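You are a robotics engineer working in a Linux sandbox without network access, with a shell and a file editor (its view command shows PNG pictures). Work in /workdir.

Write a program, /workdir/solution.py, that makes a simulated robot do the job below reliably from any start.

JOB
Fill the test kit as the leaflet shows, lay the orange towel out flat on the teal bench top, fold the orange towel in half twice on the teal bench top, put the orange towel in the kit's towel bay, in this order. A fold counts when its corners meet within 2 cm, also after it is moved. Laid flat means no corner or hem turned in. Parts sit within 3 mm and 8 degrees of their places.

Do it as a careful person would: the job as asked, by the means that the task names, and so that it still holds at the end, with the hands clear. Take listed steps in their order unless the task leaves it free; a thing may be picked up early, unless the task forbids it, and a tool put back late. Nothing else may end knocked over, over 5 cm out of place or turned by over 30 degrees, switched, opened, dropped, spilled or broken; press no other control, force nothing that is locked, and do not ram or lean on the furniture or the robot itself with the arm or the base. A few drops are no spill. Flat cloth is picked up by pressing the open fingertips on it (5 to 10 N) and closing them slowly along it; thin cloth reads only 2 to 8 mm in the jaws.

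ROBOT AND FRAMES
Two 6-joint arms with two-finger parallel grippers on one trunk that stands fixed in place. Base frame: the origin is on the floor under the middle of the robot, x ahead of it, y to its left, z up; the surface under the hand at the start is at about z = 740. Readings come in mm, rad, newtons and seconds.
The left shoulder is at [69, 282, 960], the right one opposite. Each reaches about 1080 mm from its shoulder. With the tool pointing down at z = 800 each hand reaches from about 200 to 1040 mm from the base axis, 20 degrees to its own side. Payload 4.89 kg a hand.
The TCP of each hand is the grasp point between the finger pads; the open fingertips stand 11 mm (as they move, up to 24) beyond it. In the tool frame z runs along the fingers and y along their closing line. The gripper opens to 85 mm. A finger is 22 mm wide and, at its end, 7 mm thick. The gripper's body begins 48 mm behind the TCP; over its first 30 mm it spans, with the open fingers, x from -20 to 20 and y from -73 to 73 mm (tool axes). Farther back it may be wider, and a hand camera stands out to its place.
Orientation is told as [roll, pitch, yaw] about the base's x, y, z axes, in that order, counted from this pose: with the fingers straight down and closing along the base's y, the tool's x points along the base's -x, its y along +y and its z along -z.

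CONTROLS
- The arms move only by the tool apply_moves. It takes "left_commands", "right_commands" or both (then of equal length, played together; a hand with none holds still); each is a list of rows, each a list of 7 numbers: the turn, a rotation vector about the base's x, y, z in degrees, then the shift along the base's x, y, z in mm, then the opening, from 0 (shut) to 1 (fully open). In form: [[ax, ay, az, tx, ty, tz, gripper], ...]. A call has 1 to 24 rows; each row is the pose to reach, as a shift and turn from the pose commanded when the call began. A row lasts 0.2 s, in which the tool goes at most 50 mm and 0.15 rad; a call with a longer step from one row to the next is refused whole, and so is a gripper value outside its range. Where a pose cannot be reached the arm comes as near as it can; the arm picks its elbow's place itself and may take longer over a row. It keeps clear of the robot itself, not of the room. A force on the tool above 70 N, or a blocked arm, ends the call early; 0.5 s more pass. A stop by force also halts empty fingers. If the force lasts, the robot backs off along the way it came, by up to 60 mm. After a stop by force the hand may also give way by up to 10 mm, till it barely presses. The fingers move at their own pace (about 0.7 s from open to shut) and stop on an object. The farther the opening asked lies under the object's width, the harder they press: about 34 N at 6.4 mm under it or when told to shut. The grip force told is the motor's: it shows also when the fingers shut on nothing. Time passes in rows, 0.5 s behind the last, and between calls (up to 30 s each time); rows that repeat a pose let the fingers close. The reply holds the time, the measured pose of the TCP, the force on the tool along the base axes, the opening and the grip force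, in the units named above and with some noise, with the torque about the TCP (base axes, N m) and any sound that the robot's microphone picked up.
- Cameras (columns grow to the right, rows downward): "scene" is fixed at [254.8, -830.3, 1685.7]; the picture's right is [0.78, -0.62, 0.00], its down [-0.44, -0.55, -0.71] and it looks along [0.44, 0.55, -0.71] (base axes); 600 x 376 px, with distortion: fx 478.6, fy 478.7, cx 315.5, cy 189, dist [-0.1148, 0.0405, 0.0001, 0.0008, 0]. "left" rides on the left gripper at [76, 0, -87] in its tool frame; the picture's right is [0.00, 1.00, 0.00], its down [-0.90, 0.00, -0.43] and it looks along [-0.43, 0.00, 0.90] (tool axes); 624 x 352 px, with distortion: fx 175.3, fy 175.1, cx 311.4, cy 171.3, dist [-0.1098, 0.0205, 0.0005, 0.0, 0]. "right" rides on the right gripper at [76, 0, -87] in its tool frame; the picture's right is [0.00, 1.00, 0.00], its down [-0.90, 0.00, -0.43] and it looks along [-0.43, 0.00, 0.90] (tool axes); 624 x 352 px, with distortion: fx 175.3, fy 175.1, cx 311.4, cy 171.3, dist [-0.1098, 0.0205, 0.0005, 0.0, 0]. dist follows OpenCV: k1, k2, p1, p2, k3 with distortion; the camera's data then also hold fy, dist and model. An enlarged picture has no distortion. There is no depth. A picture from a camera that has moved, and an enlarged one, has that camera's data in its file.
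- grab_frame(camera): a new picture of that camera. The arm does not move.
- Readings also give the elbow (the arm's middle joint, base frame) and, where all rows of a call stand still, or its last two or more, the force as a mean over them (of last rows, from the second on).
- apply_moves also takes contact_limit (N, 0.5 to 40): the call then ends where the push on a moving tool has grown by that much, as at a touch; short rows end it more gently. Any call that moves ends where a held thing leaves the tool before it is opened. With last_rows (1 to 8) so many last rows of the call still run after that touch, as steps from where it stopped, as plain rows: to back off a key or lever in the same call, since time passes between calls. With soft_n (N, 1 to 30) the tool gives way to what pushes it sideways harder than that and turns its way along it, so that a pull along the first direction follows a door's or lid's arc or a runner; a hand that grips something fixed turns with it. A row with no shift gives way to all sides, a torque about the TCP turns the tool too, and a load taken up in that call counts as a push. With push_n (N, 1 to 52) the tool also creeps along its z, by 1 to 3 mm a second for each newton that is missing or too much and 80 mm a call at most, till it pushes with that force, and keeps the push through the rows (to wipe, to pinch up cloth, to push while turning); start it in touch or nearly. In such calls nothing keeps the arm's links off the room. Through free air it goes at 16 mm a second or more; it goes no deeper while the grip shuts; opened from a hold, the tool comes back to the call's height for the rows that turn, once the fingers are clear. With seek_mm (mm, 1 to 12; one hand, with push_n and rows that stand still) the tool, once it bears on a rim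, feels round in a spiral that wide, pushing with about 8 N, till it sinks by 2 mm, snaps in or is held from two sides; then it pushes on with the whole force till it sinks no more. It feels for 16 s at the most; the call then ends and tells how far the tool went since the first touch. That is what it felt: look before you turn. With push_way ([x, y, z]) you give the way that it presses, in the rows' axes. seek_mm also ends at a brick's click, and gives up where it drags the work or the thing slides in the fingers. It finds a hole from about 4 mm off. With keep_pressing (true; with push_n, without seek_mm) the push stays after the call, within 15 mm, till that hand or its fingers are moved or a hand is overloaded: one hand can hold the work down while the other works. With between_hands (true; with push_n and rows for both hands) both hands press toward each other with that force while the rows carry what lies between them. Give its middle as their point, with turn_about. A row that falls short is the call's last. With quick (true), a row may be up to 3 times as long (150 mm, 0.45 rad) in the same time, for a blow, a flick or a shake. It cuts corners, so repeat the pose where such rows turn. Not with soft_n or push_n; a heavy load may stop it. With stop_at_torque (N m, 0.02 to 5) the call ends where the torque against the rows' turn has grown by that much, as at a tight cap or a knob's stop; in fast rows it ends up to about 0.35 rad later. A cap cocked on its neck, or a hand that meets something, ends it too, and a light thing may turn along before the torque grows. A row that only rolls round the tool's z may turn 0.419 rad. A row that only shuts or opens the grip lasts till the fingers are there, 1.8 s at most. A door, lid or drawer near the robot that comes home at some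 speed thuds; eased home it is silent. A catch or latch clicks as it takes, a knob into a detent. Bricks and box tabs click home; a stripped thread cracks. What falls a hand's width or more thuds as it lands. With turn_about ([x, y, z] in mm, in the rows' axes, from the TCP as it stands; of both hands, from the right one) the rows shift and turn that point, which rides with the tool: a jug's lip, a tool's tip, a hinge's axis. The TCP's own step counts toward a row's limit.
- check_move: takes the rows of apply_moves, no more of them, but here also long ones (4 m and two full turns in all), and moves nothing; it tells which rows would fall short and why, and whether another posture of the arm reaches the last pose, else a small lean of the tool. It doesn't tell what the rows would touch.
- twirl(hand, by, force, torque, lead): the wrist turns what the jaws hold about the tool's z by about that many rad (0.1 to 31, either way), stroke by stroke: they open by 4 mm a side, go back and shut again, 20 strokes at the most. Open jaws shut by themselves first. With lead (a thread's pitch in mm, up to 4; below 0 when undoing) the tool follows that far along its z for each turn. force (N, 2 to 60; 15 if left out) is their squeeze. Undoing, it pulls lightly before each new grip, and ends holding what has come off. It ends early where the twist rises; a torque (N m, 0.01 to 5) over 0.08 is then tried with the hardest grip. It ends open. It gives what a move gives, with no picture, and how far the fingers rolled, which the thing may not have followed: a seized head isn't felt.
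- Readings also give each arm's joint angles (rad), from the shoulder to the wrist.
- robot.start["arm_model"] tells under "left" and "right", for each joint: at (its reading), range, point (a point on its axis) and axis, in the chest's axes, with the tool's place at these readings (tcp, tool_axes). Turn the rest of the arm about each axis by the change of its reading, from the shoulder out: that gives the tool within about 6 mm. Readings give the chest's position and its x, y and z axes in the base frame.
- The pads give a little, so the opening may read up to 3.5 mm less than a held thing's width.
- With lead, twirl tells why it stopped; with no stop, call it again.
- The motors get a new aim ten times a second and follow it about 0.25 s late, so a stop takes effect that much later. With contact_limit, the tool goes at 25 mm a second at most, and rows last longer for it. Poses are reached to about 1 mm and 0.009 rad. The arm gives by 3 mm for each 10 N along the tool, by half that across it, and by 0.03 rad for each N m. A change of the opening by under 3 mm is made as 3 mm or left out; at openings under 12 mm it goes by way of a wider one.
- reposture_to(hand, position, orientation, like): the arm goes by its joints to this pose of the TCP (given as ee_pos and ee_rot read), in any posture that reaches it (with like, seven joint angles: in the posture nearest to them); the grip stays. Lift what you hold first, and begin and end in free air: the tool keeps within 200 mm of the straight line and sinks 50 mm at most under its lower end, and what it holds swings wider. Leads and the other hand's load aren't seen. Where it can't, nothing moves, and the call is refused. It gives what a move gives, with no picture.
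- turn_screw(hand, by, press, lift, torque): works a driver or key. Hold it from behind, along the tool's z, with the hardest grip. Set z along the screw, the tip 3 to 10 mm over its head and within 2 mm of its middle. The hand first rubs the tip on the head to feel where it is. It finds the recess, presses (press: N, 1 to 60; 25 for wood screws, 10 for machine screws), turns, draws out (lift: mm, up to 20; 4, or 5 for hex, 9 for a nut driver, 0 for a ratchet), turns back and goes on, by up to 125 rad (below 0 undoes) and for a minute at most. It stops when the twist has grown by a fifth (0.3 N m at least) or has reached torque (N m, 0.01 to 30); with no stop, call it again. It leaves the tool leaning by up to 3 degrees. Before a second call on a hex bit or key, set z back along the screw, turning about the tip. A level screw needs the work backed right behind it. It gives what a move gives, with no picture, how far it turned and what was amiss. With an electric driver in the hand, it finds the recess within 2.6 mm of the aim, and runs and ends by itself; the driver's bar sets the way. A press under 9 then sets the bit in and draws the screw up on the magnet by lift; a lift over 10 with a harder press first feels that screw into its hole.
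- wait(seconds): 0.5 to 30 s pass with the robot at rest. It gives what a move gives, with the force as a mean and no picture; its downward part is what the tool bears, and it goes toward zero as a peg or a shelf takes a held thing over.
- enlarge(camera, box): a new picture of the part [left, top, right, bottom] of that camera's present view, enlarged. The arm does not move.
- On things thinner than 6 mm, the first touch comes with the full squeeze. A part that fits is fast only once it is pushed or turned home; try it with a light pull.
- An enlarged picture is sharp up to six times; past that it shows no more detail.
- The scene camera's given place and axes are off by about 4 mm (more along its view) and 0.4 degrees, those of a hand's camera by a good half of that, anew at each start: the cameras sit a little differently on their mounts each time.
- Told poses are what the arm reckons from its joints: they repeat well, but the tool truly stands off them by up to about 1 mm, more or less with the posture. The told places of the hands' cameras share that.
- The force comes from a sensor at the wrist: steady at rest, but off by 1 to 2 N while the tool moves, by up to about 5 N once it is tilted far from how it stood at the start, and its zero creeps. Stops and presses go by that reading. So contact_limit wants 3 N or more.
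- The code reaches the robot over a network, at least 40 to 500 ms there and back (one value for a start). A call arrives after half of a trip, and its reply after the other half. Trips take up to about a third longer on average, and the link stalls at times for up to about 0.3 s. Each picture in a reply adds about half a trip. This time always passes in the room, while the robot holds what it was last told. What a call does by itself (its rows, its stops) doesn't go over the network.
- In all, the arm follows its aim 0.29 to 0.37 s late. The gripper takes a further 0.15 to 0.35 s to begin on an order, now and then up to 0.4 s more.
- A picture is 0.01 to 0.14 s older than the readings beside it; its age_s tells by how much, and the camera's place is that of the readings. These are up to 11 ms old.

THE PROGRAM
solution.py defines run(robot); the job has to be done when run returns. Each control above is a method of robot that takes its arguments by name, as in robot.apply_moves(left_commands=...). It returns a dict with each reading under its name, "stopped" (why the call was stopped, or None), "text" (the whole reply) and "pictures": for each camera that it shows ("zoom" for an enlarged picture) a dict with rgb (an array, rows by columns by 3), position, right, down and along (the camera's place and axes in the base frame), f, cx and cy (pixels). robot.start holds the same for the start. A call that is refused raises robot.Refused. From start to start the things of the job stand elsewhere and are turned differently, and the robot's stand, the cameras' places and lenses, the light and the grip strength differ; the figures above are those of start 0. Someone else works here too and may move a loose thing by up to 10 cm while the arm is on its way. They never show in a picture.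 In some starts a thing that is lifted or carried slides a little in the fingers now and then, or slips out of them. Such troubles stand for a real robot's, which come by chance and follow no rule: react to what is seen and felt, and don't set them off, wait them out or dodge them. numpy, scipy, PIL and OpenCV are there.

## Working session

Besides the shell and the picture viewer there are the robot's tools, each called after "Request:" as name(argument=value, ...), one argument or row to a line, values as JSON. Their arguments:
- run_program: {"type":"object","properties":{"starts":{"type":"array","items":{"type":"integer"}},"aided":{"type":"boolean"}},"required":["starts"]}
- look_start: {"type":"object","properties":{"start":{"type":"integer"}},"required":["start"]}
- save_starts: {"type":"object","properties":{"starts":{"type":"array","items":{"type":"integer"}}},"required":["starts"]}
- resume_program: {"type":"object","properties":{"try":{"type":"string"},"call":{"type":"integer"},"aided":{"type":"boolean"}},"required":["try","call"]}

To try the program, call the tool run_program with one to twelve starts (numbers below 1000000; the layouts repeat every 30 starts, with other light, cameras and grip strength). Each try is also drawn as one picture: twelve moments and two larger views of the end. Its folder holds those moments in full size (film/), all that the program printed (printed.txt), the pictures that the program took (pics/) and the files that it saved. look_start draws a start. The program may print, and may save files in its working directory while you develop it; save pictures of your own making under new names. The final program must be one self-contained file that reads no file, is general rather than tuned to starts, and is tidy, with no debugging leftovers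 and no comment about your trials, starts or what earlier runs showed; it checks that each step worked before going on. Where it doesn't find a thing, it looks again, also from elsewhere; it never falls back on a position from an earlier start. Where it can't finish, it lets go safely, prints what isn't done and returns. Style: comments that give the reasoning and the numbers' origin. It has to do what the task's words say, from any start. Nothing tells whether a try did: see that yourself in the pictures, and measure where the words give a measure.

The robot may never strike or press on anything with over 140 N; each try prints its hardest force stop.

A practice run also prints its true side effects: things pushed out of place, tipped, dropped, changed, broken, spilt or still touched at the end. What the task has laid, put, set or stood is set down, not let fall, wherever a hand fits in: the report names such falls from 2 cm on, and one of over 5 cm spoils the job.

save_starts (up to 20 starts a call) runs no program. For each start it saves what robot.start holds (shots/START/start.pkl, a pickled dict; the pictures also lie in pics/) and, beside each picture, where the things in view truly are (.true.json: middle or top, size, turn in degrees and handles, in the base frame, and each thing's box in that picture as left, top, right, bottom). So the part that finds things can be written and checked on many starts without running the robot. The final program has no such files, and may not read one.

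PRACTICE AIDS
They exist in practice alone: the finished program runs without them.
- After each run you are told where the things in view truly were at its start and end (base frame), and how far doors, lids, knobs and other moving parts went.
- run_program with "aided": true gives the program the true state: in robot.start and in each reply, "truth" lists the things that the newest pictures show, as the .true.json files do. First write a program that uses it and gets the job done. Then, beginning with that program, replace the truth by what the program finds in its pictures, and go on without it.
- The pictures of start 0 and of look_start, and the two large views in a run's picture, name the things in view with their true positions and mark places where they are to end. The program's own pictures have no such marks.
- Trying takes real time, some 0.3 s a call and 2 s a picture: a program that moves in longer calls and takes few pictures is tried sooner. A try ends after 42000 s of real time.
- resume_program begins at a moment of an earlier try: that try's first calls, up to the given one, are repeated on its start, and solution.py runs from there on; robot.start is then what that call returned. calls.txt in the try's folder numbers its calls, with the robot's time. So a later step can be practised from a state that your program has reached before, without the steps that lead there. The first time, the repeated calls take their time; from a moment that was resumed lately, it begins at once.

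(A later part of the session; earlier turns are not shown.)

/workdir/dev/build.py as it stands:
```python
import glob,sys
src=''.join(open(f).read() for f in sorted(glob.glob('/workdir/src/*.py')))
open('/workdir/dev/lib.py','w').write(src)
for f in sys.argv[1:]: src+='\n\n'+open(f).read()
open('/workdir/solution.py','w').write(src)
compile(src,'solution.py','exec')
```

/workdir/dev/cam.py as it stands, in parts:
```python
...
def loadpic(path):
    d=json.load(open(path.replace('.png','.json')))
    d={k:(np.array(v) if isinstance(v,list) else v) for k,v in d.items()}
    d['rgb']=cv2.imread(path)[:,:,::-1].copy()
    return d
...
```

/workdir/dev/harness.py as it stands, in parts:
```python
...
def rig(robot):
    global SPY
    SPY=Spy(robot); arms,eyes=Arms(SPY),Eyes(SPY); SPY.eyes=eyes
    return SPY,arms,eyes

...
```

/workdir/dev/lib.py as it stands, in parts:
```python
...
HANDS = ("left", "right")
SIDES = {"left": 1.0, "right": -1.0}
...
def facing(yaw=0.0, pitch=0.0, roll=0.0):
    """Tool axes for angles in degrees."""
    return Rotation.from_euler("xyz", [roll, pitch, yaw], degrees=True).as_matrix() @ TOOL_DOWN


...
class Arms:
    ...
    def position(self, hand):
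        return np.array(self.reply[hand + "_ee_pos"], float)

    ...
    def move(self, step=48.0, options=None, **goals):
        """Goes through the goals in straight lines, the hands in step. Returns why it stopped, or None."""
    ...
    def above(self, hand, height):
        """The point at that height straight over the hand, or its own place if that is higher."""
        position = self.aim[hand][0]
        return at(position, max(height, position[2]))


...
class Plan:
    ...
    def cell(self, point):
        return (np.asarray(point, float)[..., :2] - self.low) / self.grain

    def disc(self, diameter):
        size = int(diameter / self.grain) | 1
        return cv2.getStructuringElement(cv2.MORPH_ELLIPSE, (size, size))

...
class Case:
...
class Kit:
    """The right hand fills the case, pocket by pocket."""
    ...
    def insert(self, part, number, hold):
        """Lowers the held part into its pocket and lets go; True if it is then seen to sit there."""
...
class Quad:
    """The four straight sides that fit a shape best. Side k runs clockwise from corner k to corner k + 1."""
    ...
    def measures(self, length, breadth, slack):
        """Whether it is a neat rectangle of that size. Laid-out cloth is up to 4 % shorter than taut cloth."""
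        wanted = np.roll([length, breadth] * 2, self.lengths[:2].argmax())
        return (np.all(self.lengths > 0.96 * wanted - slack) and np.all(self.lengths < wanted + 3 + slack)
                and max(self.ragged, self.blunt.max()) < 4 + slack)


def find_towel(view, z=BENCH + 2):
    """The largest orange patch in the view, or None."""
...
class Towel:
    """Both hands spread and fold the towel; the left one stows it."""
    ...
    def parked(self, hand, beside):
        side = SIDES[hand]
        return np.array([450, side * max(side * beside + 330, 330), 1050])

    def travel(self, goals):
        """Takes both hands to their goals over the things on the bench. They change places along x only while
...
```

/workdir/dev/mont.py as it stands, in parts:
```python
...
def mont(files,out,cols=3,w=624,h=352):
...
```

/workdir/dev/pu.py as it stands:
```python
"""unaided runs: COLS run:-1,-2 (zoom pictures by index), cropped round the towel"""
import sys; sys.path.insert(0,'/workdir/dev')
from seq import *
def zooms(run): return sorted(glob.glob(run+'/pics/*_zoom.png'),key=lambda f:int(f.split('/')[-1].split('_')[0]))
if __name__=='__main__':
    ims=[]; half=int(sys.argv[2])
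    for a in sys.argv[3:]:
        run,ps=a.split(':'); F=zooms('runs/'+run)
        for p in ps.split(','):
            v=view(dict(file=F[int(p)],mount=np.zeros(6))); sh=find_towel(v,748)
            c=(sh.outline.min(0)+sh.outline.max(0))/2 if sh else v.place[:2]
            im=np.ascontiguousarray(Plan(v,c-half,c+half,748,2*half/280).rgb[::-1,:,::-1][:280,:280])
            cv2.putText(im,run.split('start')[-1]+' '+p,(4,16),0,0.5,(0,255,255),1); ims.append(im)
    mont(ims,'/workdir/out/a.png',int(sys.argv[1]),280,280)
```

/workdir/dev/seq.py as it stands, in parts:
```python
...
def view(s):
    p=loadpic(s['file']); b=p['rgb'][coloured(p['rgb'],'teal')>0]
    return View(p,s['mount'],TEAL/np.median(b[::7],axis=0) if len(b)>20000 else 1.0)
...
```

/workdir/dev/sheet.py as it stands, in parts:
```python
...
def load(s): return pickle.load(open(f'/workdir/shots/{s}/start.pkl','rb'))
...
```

View /workdir/runs/033_start204/film.png

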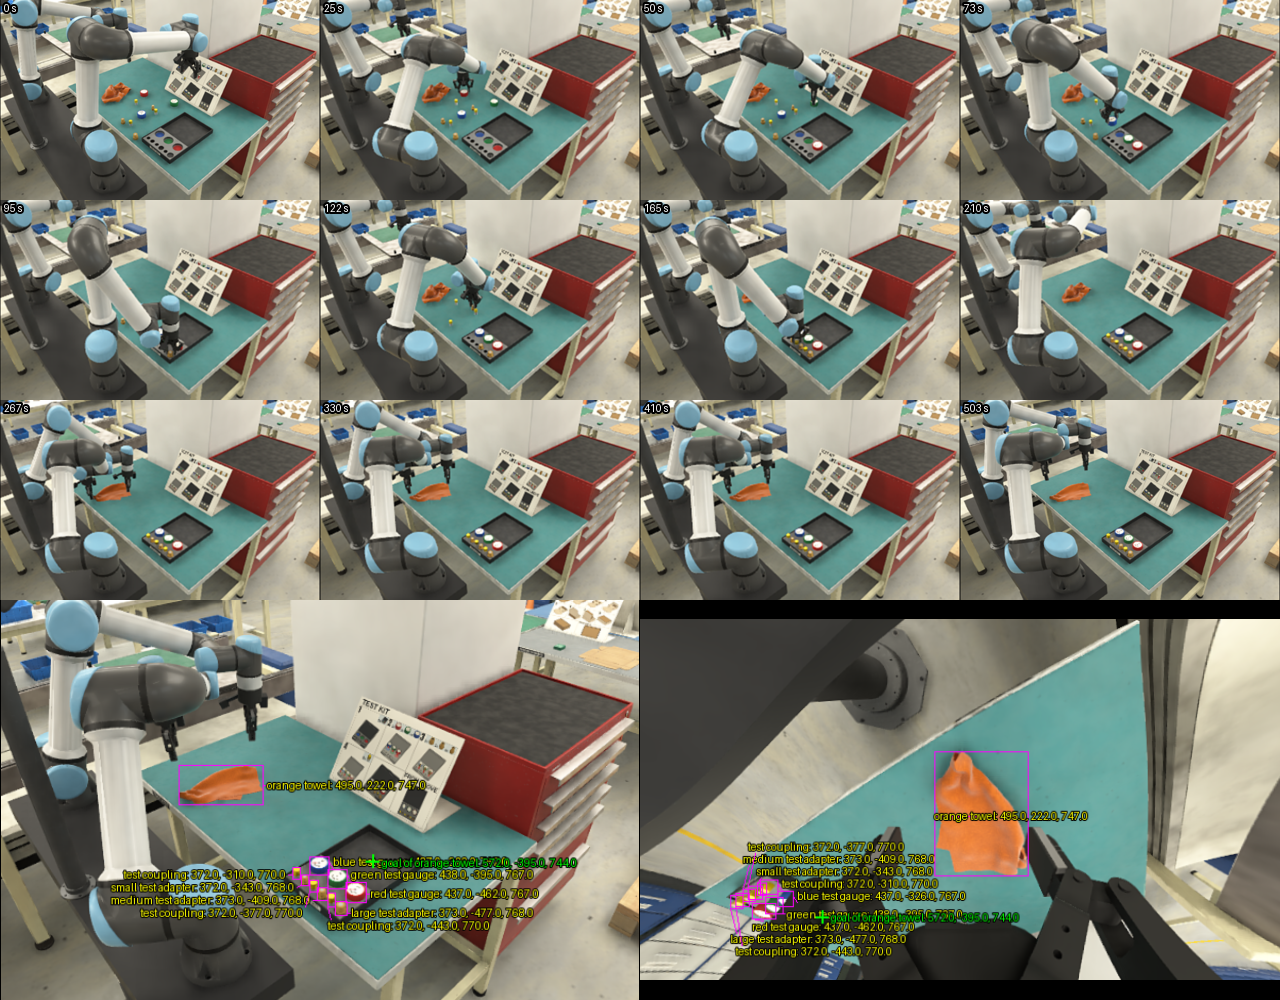

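View /workdir/out/b.png

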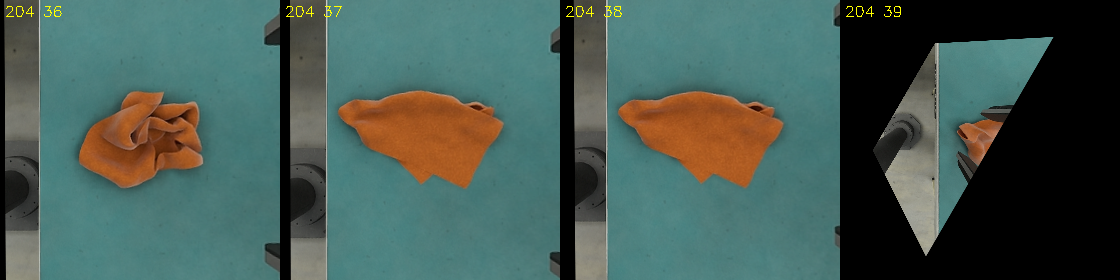

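```bash
cd /workdir; cat > dev/x19.py <<'E'
def run(robot):
    spy,arms,eyes=rig(robot)
    print(robot.start['text'][:900])
    def chk(tag,**moves):
        r=robot.check_move(**{h+'_commands':[[0,0,0,*d,0.75]] for h,d in moves.items()})
        print(tag,moves,'->',r['text'][:260].replace('\n',' '))
    for h in HANDS:
        for d in ((0,0,40),(40,0,0),(0,40*SIDES[h],0)): chk('',**{h:d})
    kit=Kit(arms,eyes); kit.case=Case((436.5,-395),0); T=Towel(arms,eyes,kit); T.front,T.left_edge=310,520
    print(T.travel({'left':(T.parked('left',220),facing(),85),'right':(np.array([500,220,1080.]),facing(),85)}))
    print(arms.reply['text'][:700])
    for h in HANDS:
        print(h,arms.move(**{h:(arms.position(h)+(0,100*SIDES[h],0),None,None)}),arms.position(h))
        print(h,arms.move(**{h:(arms.above(h,900),None,None)}),arms.position(h))
E
python3 dev/build.py dev/harness.py dev/x19.py; cat > dev/t41.py <<'E'
"""all pictures taken just after a second fold or a stow: crease area inside"""
import sys; sys.path.insert(0,'/workdir/dev')
from pu import *
from multiprocessing import Pool
def job(run):
    out=[]
    for n,f in enumerate(zooms(run)):
        if n<34: continue
        p=loadpic(f)
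        if p['position'][2]<1100: continue
        v=view(dict(file=f,mount=np.zeros(6))); sh=find_towel(v,746)
        if sh is None or not sh.whole or not(0.22<sh.share<0.29 or 0.46<sh.share<0.53): continue
        q=Quad(sh)
        if q.measures(150,150,8) or q.measures(300,150,10): out.append((run[5:8]+'_'+run.split('start')[1],n,f,sh.share,sh.middle))
    return out
if __name__=='__main__':
    with Pool(2) as pool: R=sum(pool.map(job,sorted(glob.glob('runs/029_*')+glob.glob('runs/03[013]_*'))),[])
    pickle.dump(R,open('out/folds.pkl','wb')); print(len(R))
E
python3 dev/t41.py
```

```text
227
```

Request:
resume_program(
  try="033_start204",
  call=161,
  aided=true,
)

```text
start 204: the program ran to its end; ended at 290 s after 11 calls; force stops 0; side effects: none; picture: runs/034_start204/film.png
truly, at the start (base frame, mm): blue test gauge middle [478.0, -119.0, 755.0], turned 145.0 degrees; green test gauge middle [703.0, -165.0, 755.0], turned -103.0 degrees; red test gauge middle [634.0, 53.0, 755.0], turned 87.0 degrees; small test adapter middle [571.0, -114.0, 756.0], turned -166.0 degrees; test coupling middle [529.0, 2.0, 758.0], turned 83.0 degrees; medium test adapter middle [360.0, -94.0, 756.0], turned 47.0 degrees; test coupling middle [555.0, -160.0, 758.0], turned 51.0 degrees; large test adapter middle [335.0, -246.0, 756.0], turned 175.0 degrees; test coupling middle [381.0, -142.0, 758.0], turned 54.0 degrees; orange towel middle [508.0, 194.0, 756.0], its own corners [[560.0, 216.0, 741.0], [606.0, 147.0, 752.0], [403.0, 174.0, 741.0], [533.0, 277.0, 758.0]], 32% lying open; teal bench top top [650.0, -70.0, 740.0], turned -90.0 degrees; kit's towel bay top [572.0, -395.0, 744.0], turned -90.0 degrees; test kit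 case middle [508.0, -395.0, 754.0], turned -90.0 degrees; test kit leaflet middle [877.0, -199.0, 873.0], turned -91.0 degrees
truly, at the end (base frame, mm): blue test gauge middle [437.0, -326.0, 767.0], turned -91.0 degrees; green test gauge middle [438.0, -395.0, 767.0], turned -90.0 degrees; red test gauge middle [437.0, -462.0, 767.0], turned -88.0 degrees; small test adapter middle [372.0, -343.0, 768.0], turned -149.0 degrees; test coupling middle [372.0, -310.0, 770.0], turned 83.0 degrees; medium test adapter middle [373.0, -409.0, 768.0], turned 31.0 degrees; test coupling middle [372.0, -377.0, 770.0], turned 53.0 degrees; large test adapter middle [373.0, -477.0, 768.0], turned 151.0 degrees; test coupling middle [372.0, -443.0, 770.0], turned 80.0 degrees; orange towel middle [495.0, 222.0, 747.0], its own corners [[576.0, 249.0, 743.0], [567.0, 109.0, 742.0], [358.0, 255.0, 748.0], [483.0, 116.0, 741.0]], 41% lying open; teal bench top top [650.0, -70.0, 740.0], turned -90.0 degrees; kit's towel bay top [572.0, -395.0, 744.0], turned -90.0 degrees
t: 282.0
left_ee_pos: [570.8, 149.1, 826.0]
left_ee_rot: [-0.003, 0.072, -0.485]
left_force: [0.4, -0.8, 0.2]
left_torque: [0.14, 0.07, -0.01]
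left_grip_width: 64.0
left_grip_force: 0.0
left_joint angles: [0.258, 0.468, 0.0, 1.845, 2.243, 1.583, -0.225]
left_elbow: [243.0, 364.1, 1339.0]
right_ee_pos: [347.9, 251.5, 789.1]
right_ee_rot: [0.0, -0.066, -0.529]
right_force: [0.2, 0.0, 0.0]
right_torque: [0.03, -0.01, 0.01]
right_grip_width: 64.0
right_grip_force: 0.0
right_joint angles: [1.004, 0.791, 0.0, 1.403, 2.197, 1.637, 1.531]
right_elbow: [215.9, -161.9, 1259.1]
right hand out of reach, approached as far as the arm can: row 1 (row 1: the arm would meet the other arm; short by 24.0 mm and 0.0 rad)
left joints allow a turn about the tool's z of: [2.793, -3.142]
right joints allow a turn about the tool's z of: [1.396, -4.538]
chest position: [-0.1, 0.0, 960.0]
chest axes: [[1.0, 0.0, 0
 {'left': (0, 0, 40)} -> every row is in reach
 {'left': (40, 0, 0)} -> every row is in reach
 {'left': (0, 40.0, 0)} -> every row is in reach
 {'right': (0, 0, 40)} -> right hand would fall short: row 1 (row 1: the arm would meet the other arm; short by 26.0 mm and 0.0 rad; no clear posture reaches the last pose from here; it does with the tool turned by [0.14, 0.227, 0.0] rad about the base axes)
 {'right': (40, 0, 0)} -> right hand would fall short: row 1 (row 1: the arm would meet the other arm; short by 27.0 mm and 0.0 rad; no clear posture reaches the last pose from here; it does with the tool turned by [0.244, 0.07, 0.017] rad about the base axes)
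 {'right': (0, -40.0, 0)} -> every row is in reach
out of reach
t: 284.5
left_ee_pos: [570.9, 149.5, 838.0]
left_ee_rot: [-0.003, 0.072, -0.485]
left_force: [0.3, -0.4, 0.5]
left_torque: [0.06, 0.01, -0.01]
left_grip_width: 64.0
left_grip_force: 0.0
left_joint angles: [0.258, 0.449, 0.0, 1.836, 2.213, 1.583, -0.225]
left_elbow: [236.0, 365.8, 1343.0]
right_ee_pos: [347.8, 251.3, 813.6]
right_ee_rot: [0.002, -0.066, -0.529]
right_force: [0.2, -0.2, 0.9]
right_torque: [0.05, 0.0, -0.02]
right_grip_width: 64.0
right_grip_force: 0.0
right_joint angles: [1.004, 0.757, 0.0, 1.393, 2.154, 1.637, 1.531]
right_elbow: [211.0, -169.9, 1269.1]
right hand out of reach, approached as far as the arm can: row 1 (row 1: the arm would meet the other arm; short by 6.0 mm a
left None [571.5 249.3 838.1]
left None [571.2 248.8 900.3]
right None [347.9 151.4 813.6]
right None [347.5 151.3 900.1]
```

```bash
cd /workdir; python3 dev/build.py; cat > dev/t42.py <<'E'
import sys; sys.path.insert(0,'/workdir/dev')
from pu import *
from multiprocessing import Pool
R=pickle.load(open('out/folds.pkl','rb'))
def job(r):
    v=view(dict(file=r[2],mount=np.zeros(6))); sh=find_towel(v,746); plan=sh.plan
    inner=cv2.erode(sh.mask,plan.disc(7)).astype(np.float32)
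    shade=cv2.GaussianBlur(np.log(plan.rgb.sum(-1,dtype=np.float32)+10)*inner,(0,0),2)/np.maximum(cv2.GaussianBlur(inner,(0,0),2),1e-3)
    g=np.hypot(*np.gradient(shade)); deep=cv2.erode(sh.mask,plan.disc(33))>0
    c=plan.cell(sh.middle).astype(int); h=100 if sh.share<.3 else 170
    im=cv2.resize(np.ascontiguousarray(plan.rgb[c[1]-h:c[1]+h,c[0]-h:c[0]+h][::-1,:,::-1]),(170,170),interpolation=cv2.INTER_AREA)
    return r[0],r[1],sh.share,[int((g[deep]>t).sum()) for t in (0.015,0.022,0.03)],im
if __name__=='__main__':
    with Pool(2) as pool: Z=pool.map(job,R)
    ims=[]
    for name,sel,k in (('stack',lambda s:s<.3,24),('strip',lambda s:s>.3,8)):
        A=sorted([z for z in Z if sel(z[2])],key=lambda z:-z[3][0])
        print(name,len(A),[(z[0],z[1],z[3]) for z in A[:k]]); print(np.percentile([z[3] for z in A],[50,75,90],axis=0))
        for z in A[:k]:
            cv2.putText(z[4],f'{z[0]} {z[1]} {z[3][0]}',(2,12),0,0.4,(0,255,255),1); ims.append(z[4])
    mont(ims,'/workdir/out/a.png',8,170,170)
E
python3 dev/t42.py
```

```text
stack 133 [('033_207', 47, [3325, 1879, 1271]), ('033_207', 50, [3072, 2089, 1283]), ('033_207', 49, [3043, 2001, 1243]), ('033_205', 54, [753, 532, 306]), ('033_211', 55, [725, 386, 284]), ('033_205', 55, [701, 369, 287]), ('033_211', 54, [695, 510, 301]), ('033_205', 52, [691, 377, 245]), ('029_124', 45, [678, 41, 0]), ('029_161', 57, [525, 13, 0]), ('033_211', 52, [523, 197, 81]), ('033_210', 49, [454, 22, 16]), ('031_173', 43, [381, 0, 0]), ('030_171', 43, [308, 8, 0]), ('029_137', 42, [306, 2, 0]), ('030_150', 47, [196, 0, 0]), ('031_159', 43, [180, 33, 25]), ('030_160', 52, [171, 5, 0]), ('031_179', 45, [167, 139, 107]), ('030_170', 63, [132, 0, 0]), ('030_156', 46, [121, 0, 0]), ('031_178', 48, [103, 0, 0]), ('030_168', 45, [95, 2, 0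]), ('029_122', 52, [92, 4, 0])]
[[  0.    0.    0. ]
 [ 53.    0.    0. ]
 [307.6  30.8  14.6]]
strip 94 [('029_161', 45, [1553, 606, 295]), ('029_161', 44, [1098, 493, 198]), ('031_173', 41, [191, 0, 0]), ('029_124', 43, [64, 4, 0]), ('030_156', 43, [50, 0, 0]), ('031_178', 46, [45, 0, 0]), ('031_159', 41, [37, 0, 0]), ('029_132', 40, [35, 0, 0])]
[[ 0.  0.  0.]
 [ 6.  0.  0.]
 [25.  0.  0.]]
```

View /workdir/out/a.png

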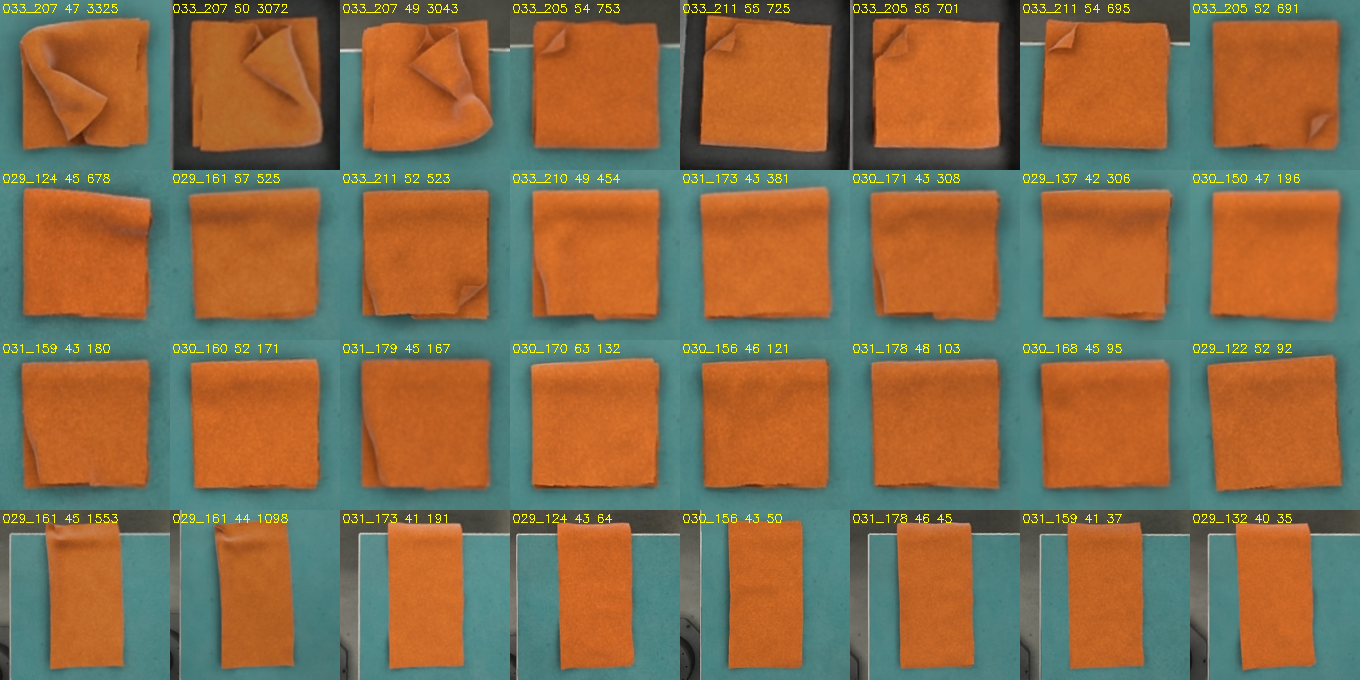

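```bash
cd /workdir && ls src dev | head -150 && wc -l src/*.py
```

```text
dev:
60_towel_old.py
base.py
build.py
cam.py
cols.py
dims.py
expo.py
fitcase.py
harness.py
kin.py
lib.py
main_kit.py
mock.py
mock2.py
mock3.py
mont.py
old_60_towel.txt
old_60_towel_013.txt
pk.py
pu.py
rs.py
seq.py
sf.py
sg.py
sheet.py
solution_033.py
sq.py
src_ctx6
src_ctx9
states.py
sub.py
t1.py
t10.py
t11.py
t12.py
t13.py
t14.py
t15.py
t16.py
t17.py
t18.py
t19.py
t2.py
t20.py
t21.py
t22.py
t23.py
t24.py
t25.py
t26.py
t27.py
t28.py
t29.py
t3.py
t30.py
t31.py
t32.py
t33.py
t34.py
t35.py
t36.py
t37.py
t38.py
t39.py
t4.py
t40.py
t41.py
t42.py
t5.py
t6.py
t7.py
t8.py
t9.py
x0.py
x1.py
x10.py
x11.py
x12.py
x13.py
x14.py
x15.py
x16.py
x17.py
x18.py
x19.py
x2.py
x3.py
x4.py
x5.py
x6.py
x7.py
x8.py
x9.py

src:
10_motion.py
20_vision.py
30_kit_vision.py
40_kit.py
50_towel_vision.py
60_towel.py
90_run.py
  166 src/10_motion.py
  140 src/20_vision.py
  374 src/30_kit_vision.py
  402 src/40_kit.py
  174 src/50_towel_vision.py
  498 src/60_towel.py
   26 src/90_run.py
 1780 total
```

```bash
cd /workdir && cat src/10_motion.py
```

```text
"""Fills the test kit, then spreads the towel, folds it twice and lays it in the kit's bay.

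All is found with the two hand cameras. Lengths are in mm and angles in degrees, in the robot's base frame.
"""
import cv2
import numpy as np
from scipy import ndimage
from scipy.optimize import least_squares
from scipy.spatial.transform import Rotation

HANDS = ("left", "right")
SIDES = {"left": 1.0, "right": -1.0}
BENCH = 740.0                           # height of the bench top
FULL_OPENING = 85.0
TOOL_DOWN = np.diag([-1.0, 1.0, -1.0])  # tool axes at roll = pitch = yaw = 0


class Unfinished(Exception):
    """A step could not be brought about; the text says which."""


def facing(yaw=0.0, pitch=0.0, roll=0.0):
    """Tool axes for angles in degrees."""
    return Rotation.from_euler("xyz", [roll, pitch, yaw], degrees=True).as_matrix() @ TOOL_DOWN


def heading(angle):
    return np.array([np.cos(np.radians(angle)), np.sin(np.radians(angle))])


def tilted(direction, angle):
    """The turn that leans an upright tool's body toward a direction."""
    return Rotation.from_rotvec(at(heading(direction + 90), 0.0) * np.radians(angle)).as_matrix()


def angle_of(vector):
    return float(np.degrees(np.arctan2(vector[1], vector[0])))


def wrapped(angle, period=360.0):
    return (angle + period / 2) % period - period / 2


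def turned(points, angle):
    c, s = heading(angle)
    return np.asarray(points, float) @ np.array([[c, s], [-s, c]])


def unit(vector):
    return vector / max(np.linalg.norm(vector), 1e-9)


def at(xy, z):
    """Ground-plan points lifted to a height."""
    xy = np.asarray(xy, float)[..., :2]
    return np.concatenate([xy, np.broadcast_to(z, xy.shape[:-1])[..., None]], -1)


def tip_length(opening):
    """How far the fingertips stand beyond the TCP: they swing on 57 mm links, 24 mm out when shut."""
    return np.sqrt(57.15 ** 2 - (opening / 2 - 5) ** 2) - 32.9


def arm_plane(hand, wrist):
    """The wrist's offset from the arm's swing axis, and the direction of the arm's plane, which passes 134 mm
    outside of the wrist. These lengths and those below are read from the robot's arm model."""
    offset = wrist - (60.0, 420.0 * SIDES[hand], 960.0)
    return offset, angle_of(offset) + SIDES[hand] * np.degrees(np.arcsin(134 / max(np.hypot(*offset[:2]), 134)))


def spare_reach(hand, position, axes=TOOL_DOWN):
    """How much farther the arm could stretch: its long links measure 813 mm together, then comes one of 100 mm
    at right angles to the tool, then 242 mm along the tool."""
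    offset, plane = arm_plane(hand, position - 242 * axes[:, 2])
    outward = at(heading(plane), 0.0)
    link = unit(np.cross(axes[:, 2], at(heading(plane + 90), 0.0)))
    offset = offset - 100 * link * np.sign(link @ outward)
    return 813 - np.hypot(offset @ outward, offset[2])


def most_yaw(hand, point):
    """The wrist turns 175 degrees from the arm's own plane."""
    return min(arm_plane(hand, at(point, 960.0))[1] + 168, 162)


class Arms:
    """Moves in absolute poses. A goal is (position, axes, opening in mm); None keeps a value."""

    def __init__(self, robot):
        self.robot = robot
        self.reply = robot.start
        self.aim = {h: (self.position(h), self.axes(h)) for h in HANDS}
        self.opening = {h: 0.0 if self.reply[h + "_grip_force"] > 5 else min(self.width(h), FULL_OPENING)
                        for h in HANDS}

    def position(self, hand):
        return np.array(self.reply[hand + "_ee_pos"], float)

    def axes(self, hand):
        return Rotation.from_euler("xyz", self.reply[hand + "_ee_rot"]).as_matrix() @ TOOL_DOWN

    def yaw(self, hand):
        return angle_of(self.aim[hand][1][:, 1]) - 90.0

    def width(self, hand):
        return self.reply[hand + "_grip_width"]

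    def move(self, step=48.0, options=None, **goals):
        """Goes through the goals in straight lines, the hands in step. Returns why it stopped, or None."""
        goals = {h: g if isinstance(g, list) else [g] for h, g in goals.items()}
        now = {h: (*self.aim[h], self.opening[h]) for h in goals}
        paths = {h: [] for h in goals}
        for leg in zip(*goals.values()):
            ends = {h: tuple(old if new is None else new for old, new in zip(now[h], goal))
                    for h, goal in zip(goals, leg)}
            shifts = {h: np.asarray(ends[h][0], float) - now[h][0] for h in goals}
            turns = {h: Rotation.from_matrix(ends[h][1] @ now[h][1].T).as_rotvec() for h in goals}
            count = 1
            for h in goals:
                if min(abs(now[h][1][2, 2]), abs(ends[h][1][2, 2])) > 0.7:
                    # The wrist cannot pass through a half turn, so it must turn by way of yaw 0.
                    a, b = (wrapped(angle_of(pose[1][:, 1]) - 90.0) for pose in (now[h], ends[h]))
                    if abs(b - a) > 175 and turns[h][2] * (b - a) < 0:
                        turns[h] -= 2 * np.pi * unit(turns[h])
                # A row may turn 0.15 rad, or 0.419 rad when it does nothing but roll.
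                rolls = not shifts[h].any() and np.linalg.norm(np.cross(turns[h], now[h][1][:, 2])) < 1e-4
                count = max(count, int(np.ceil(np.linalg.norm(shifts[h]) / step)),
                            int(np.ceil(np.linalg.norm(turns[h]) / (0.36 if rolls else 0.145))))
            for h in goals:
                paths[h] += [(now[h][0] + shifts[h] * part,
                              Rotation.from_rotvec(turns[h] * part).as_matrix() @ now[h][1], ends[h][2])
                             for part in np.arange(1, count + 1) / count]
                now[h] = paths[h][-1]
        return self.play(paths, options or {})

    def play(self, paths, options):
        length = len(next(iter(paths.values())))
        for first in range(0, length, 24):
            commands = {}
            for h, path in paths.items():
                position, axes = self.aim[h]
                commands[h + "_commands"] = [
                    [*Rotation.from_matrix(a @ axes.T).as_rotvec(degrees=True).tolist(), *(p - position).tolist(),
                     float(np.clip(opening / FULL_OPENING, 0, 1))] for p, a, opening in path[first:first + 24]]
            self.reply = self.robot.apply_moves(**commands, **options)
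            stopped = self.reply["stopped"]
            for h, path in paths.items():
                position, axes, self.opening[h] = path[first:first + 24][-1]
                # Stops, presses and rows that fall short leave the aim where the tool is.
                miss = np.linalg.norm(self.position(h) - position)
                if stopped or "push_n" in options or miss > 3:
                    position, axes = self.position(h), self.axes(h)
                self.aim[h] = (position, axes)
                if miss > 12 and "push_n" not in options:
                    stopped = stopped or "out of reach"
            if stopped:
                return stopped
        return None

    def grip(self, **openings):
        return self.move(**{h: (None, None, opening) for h, opening in openings.items()})

    def above(self, hand, height):
        """The point at that height straight over the hand, or its own place if that is higher."""
        position = self.aim[hand][0]
        return at(position, max(height, position[2]))
```

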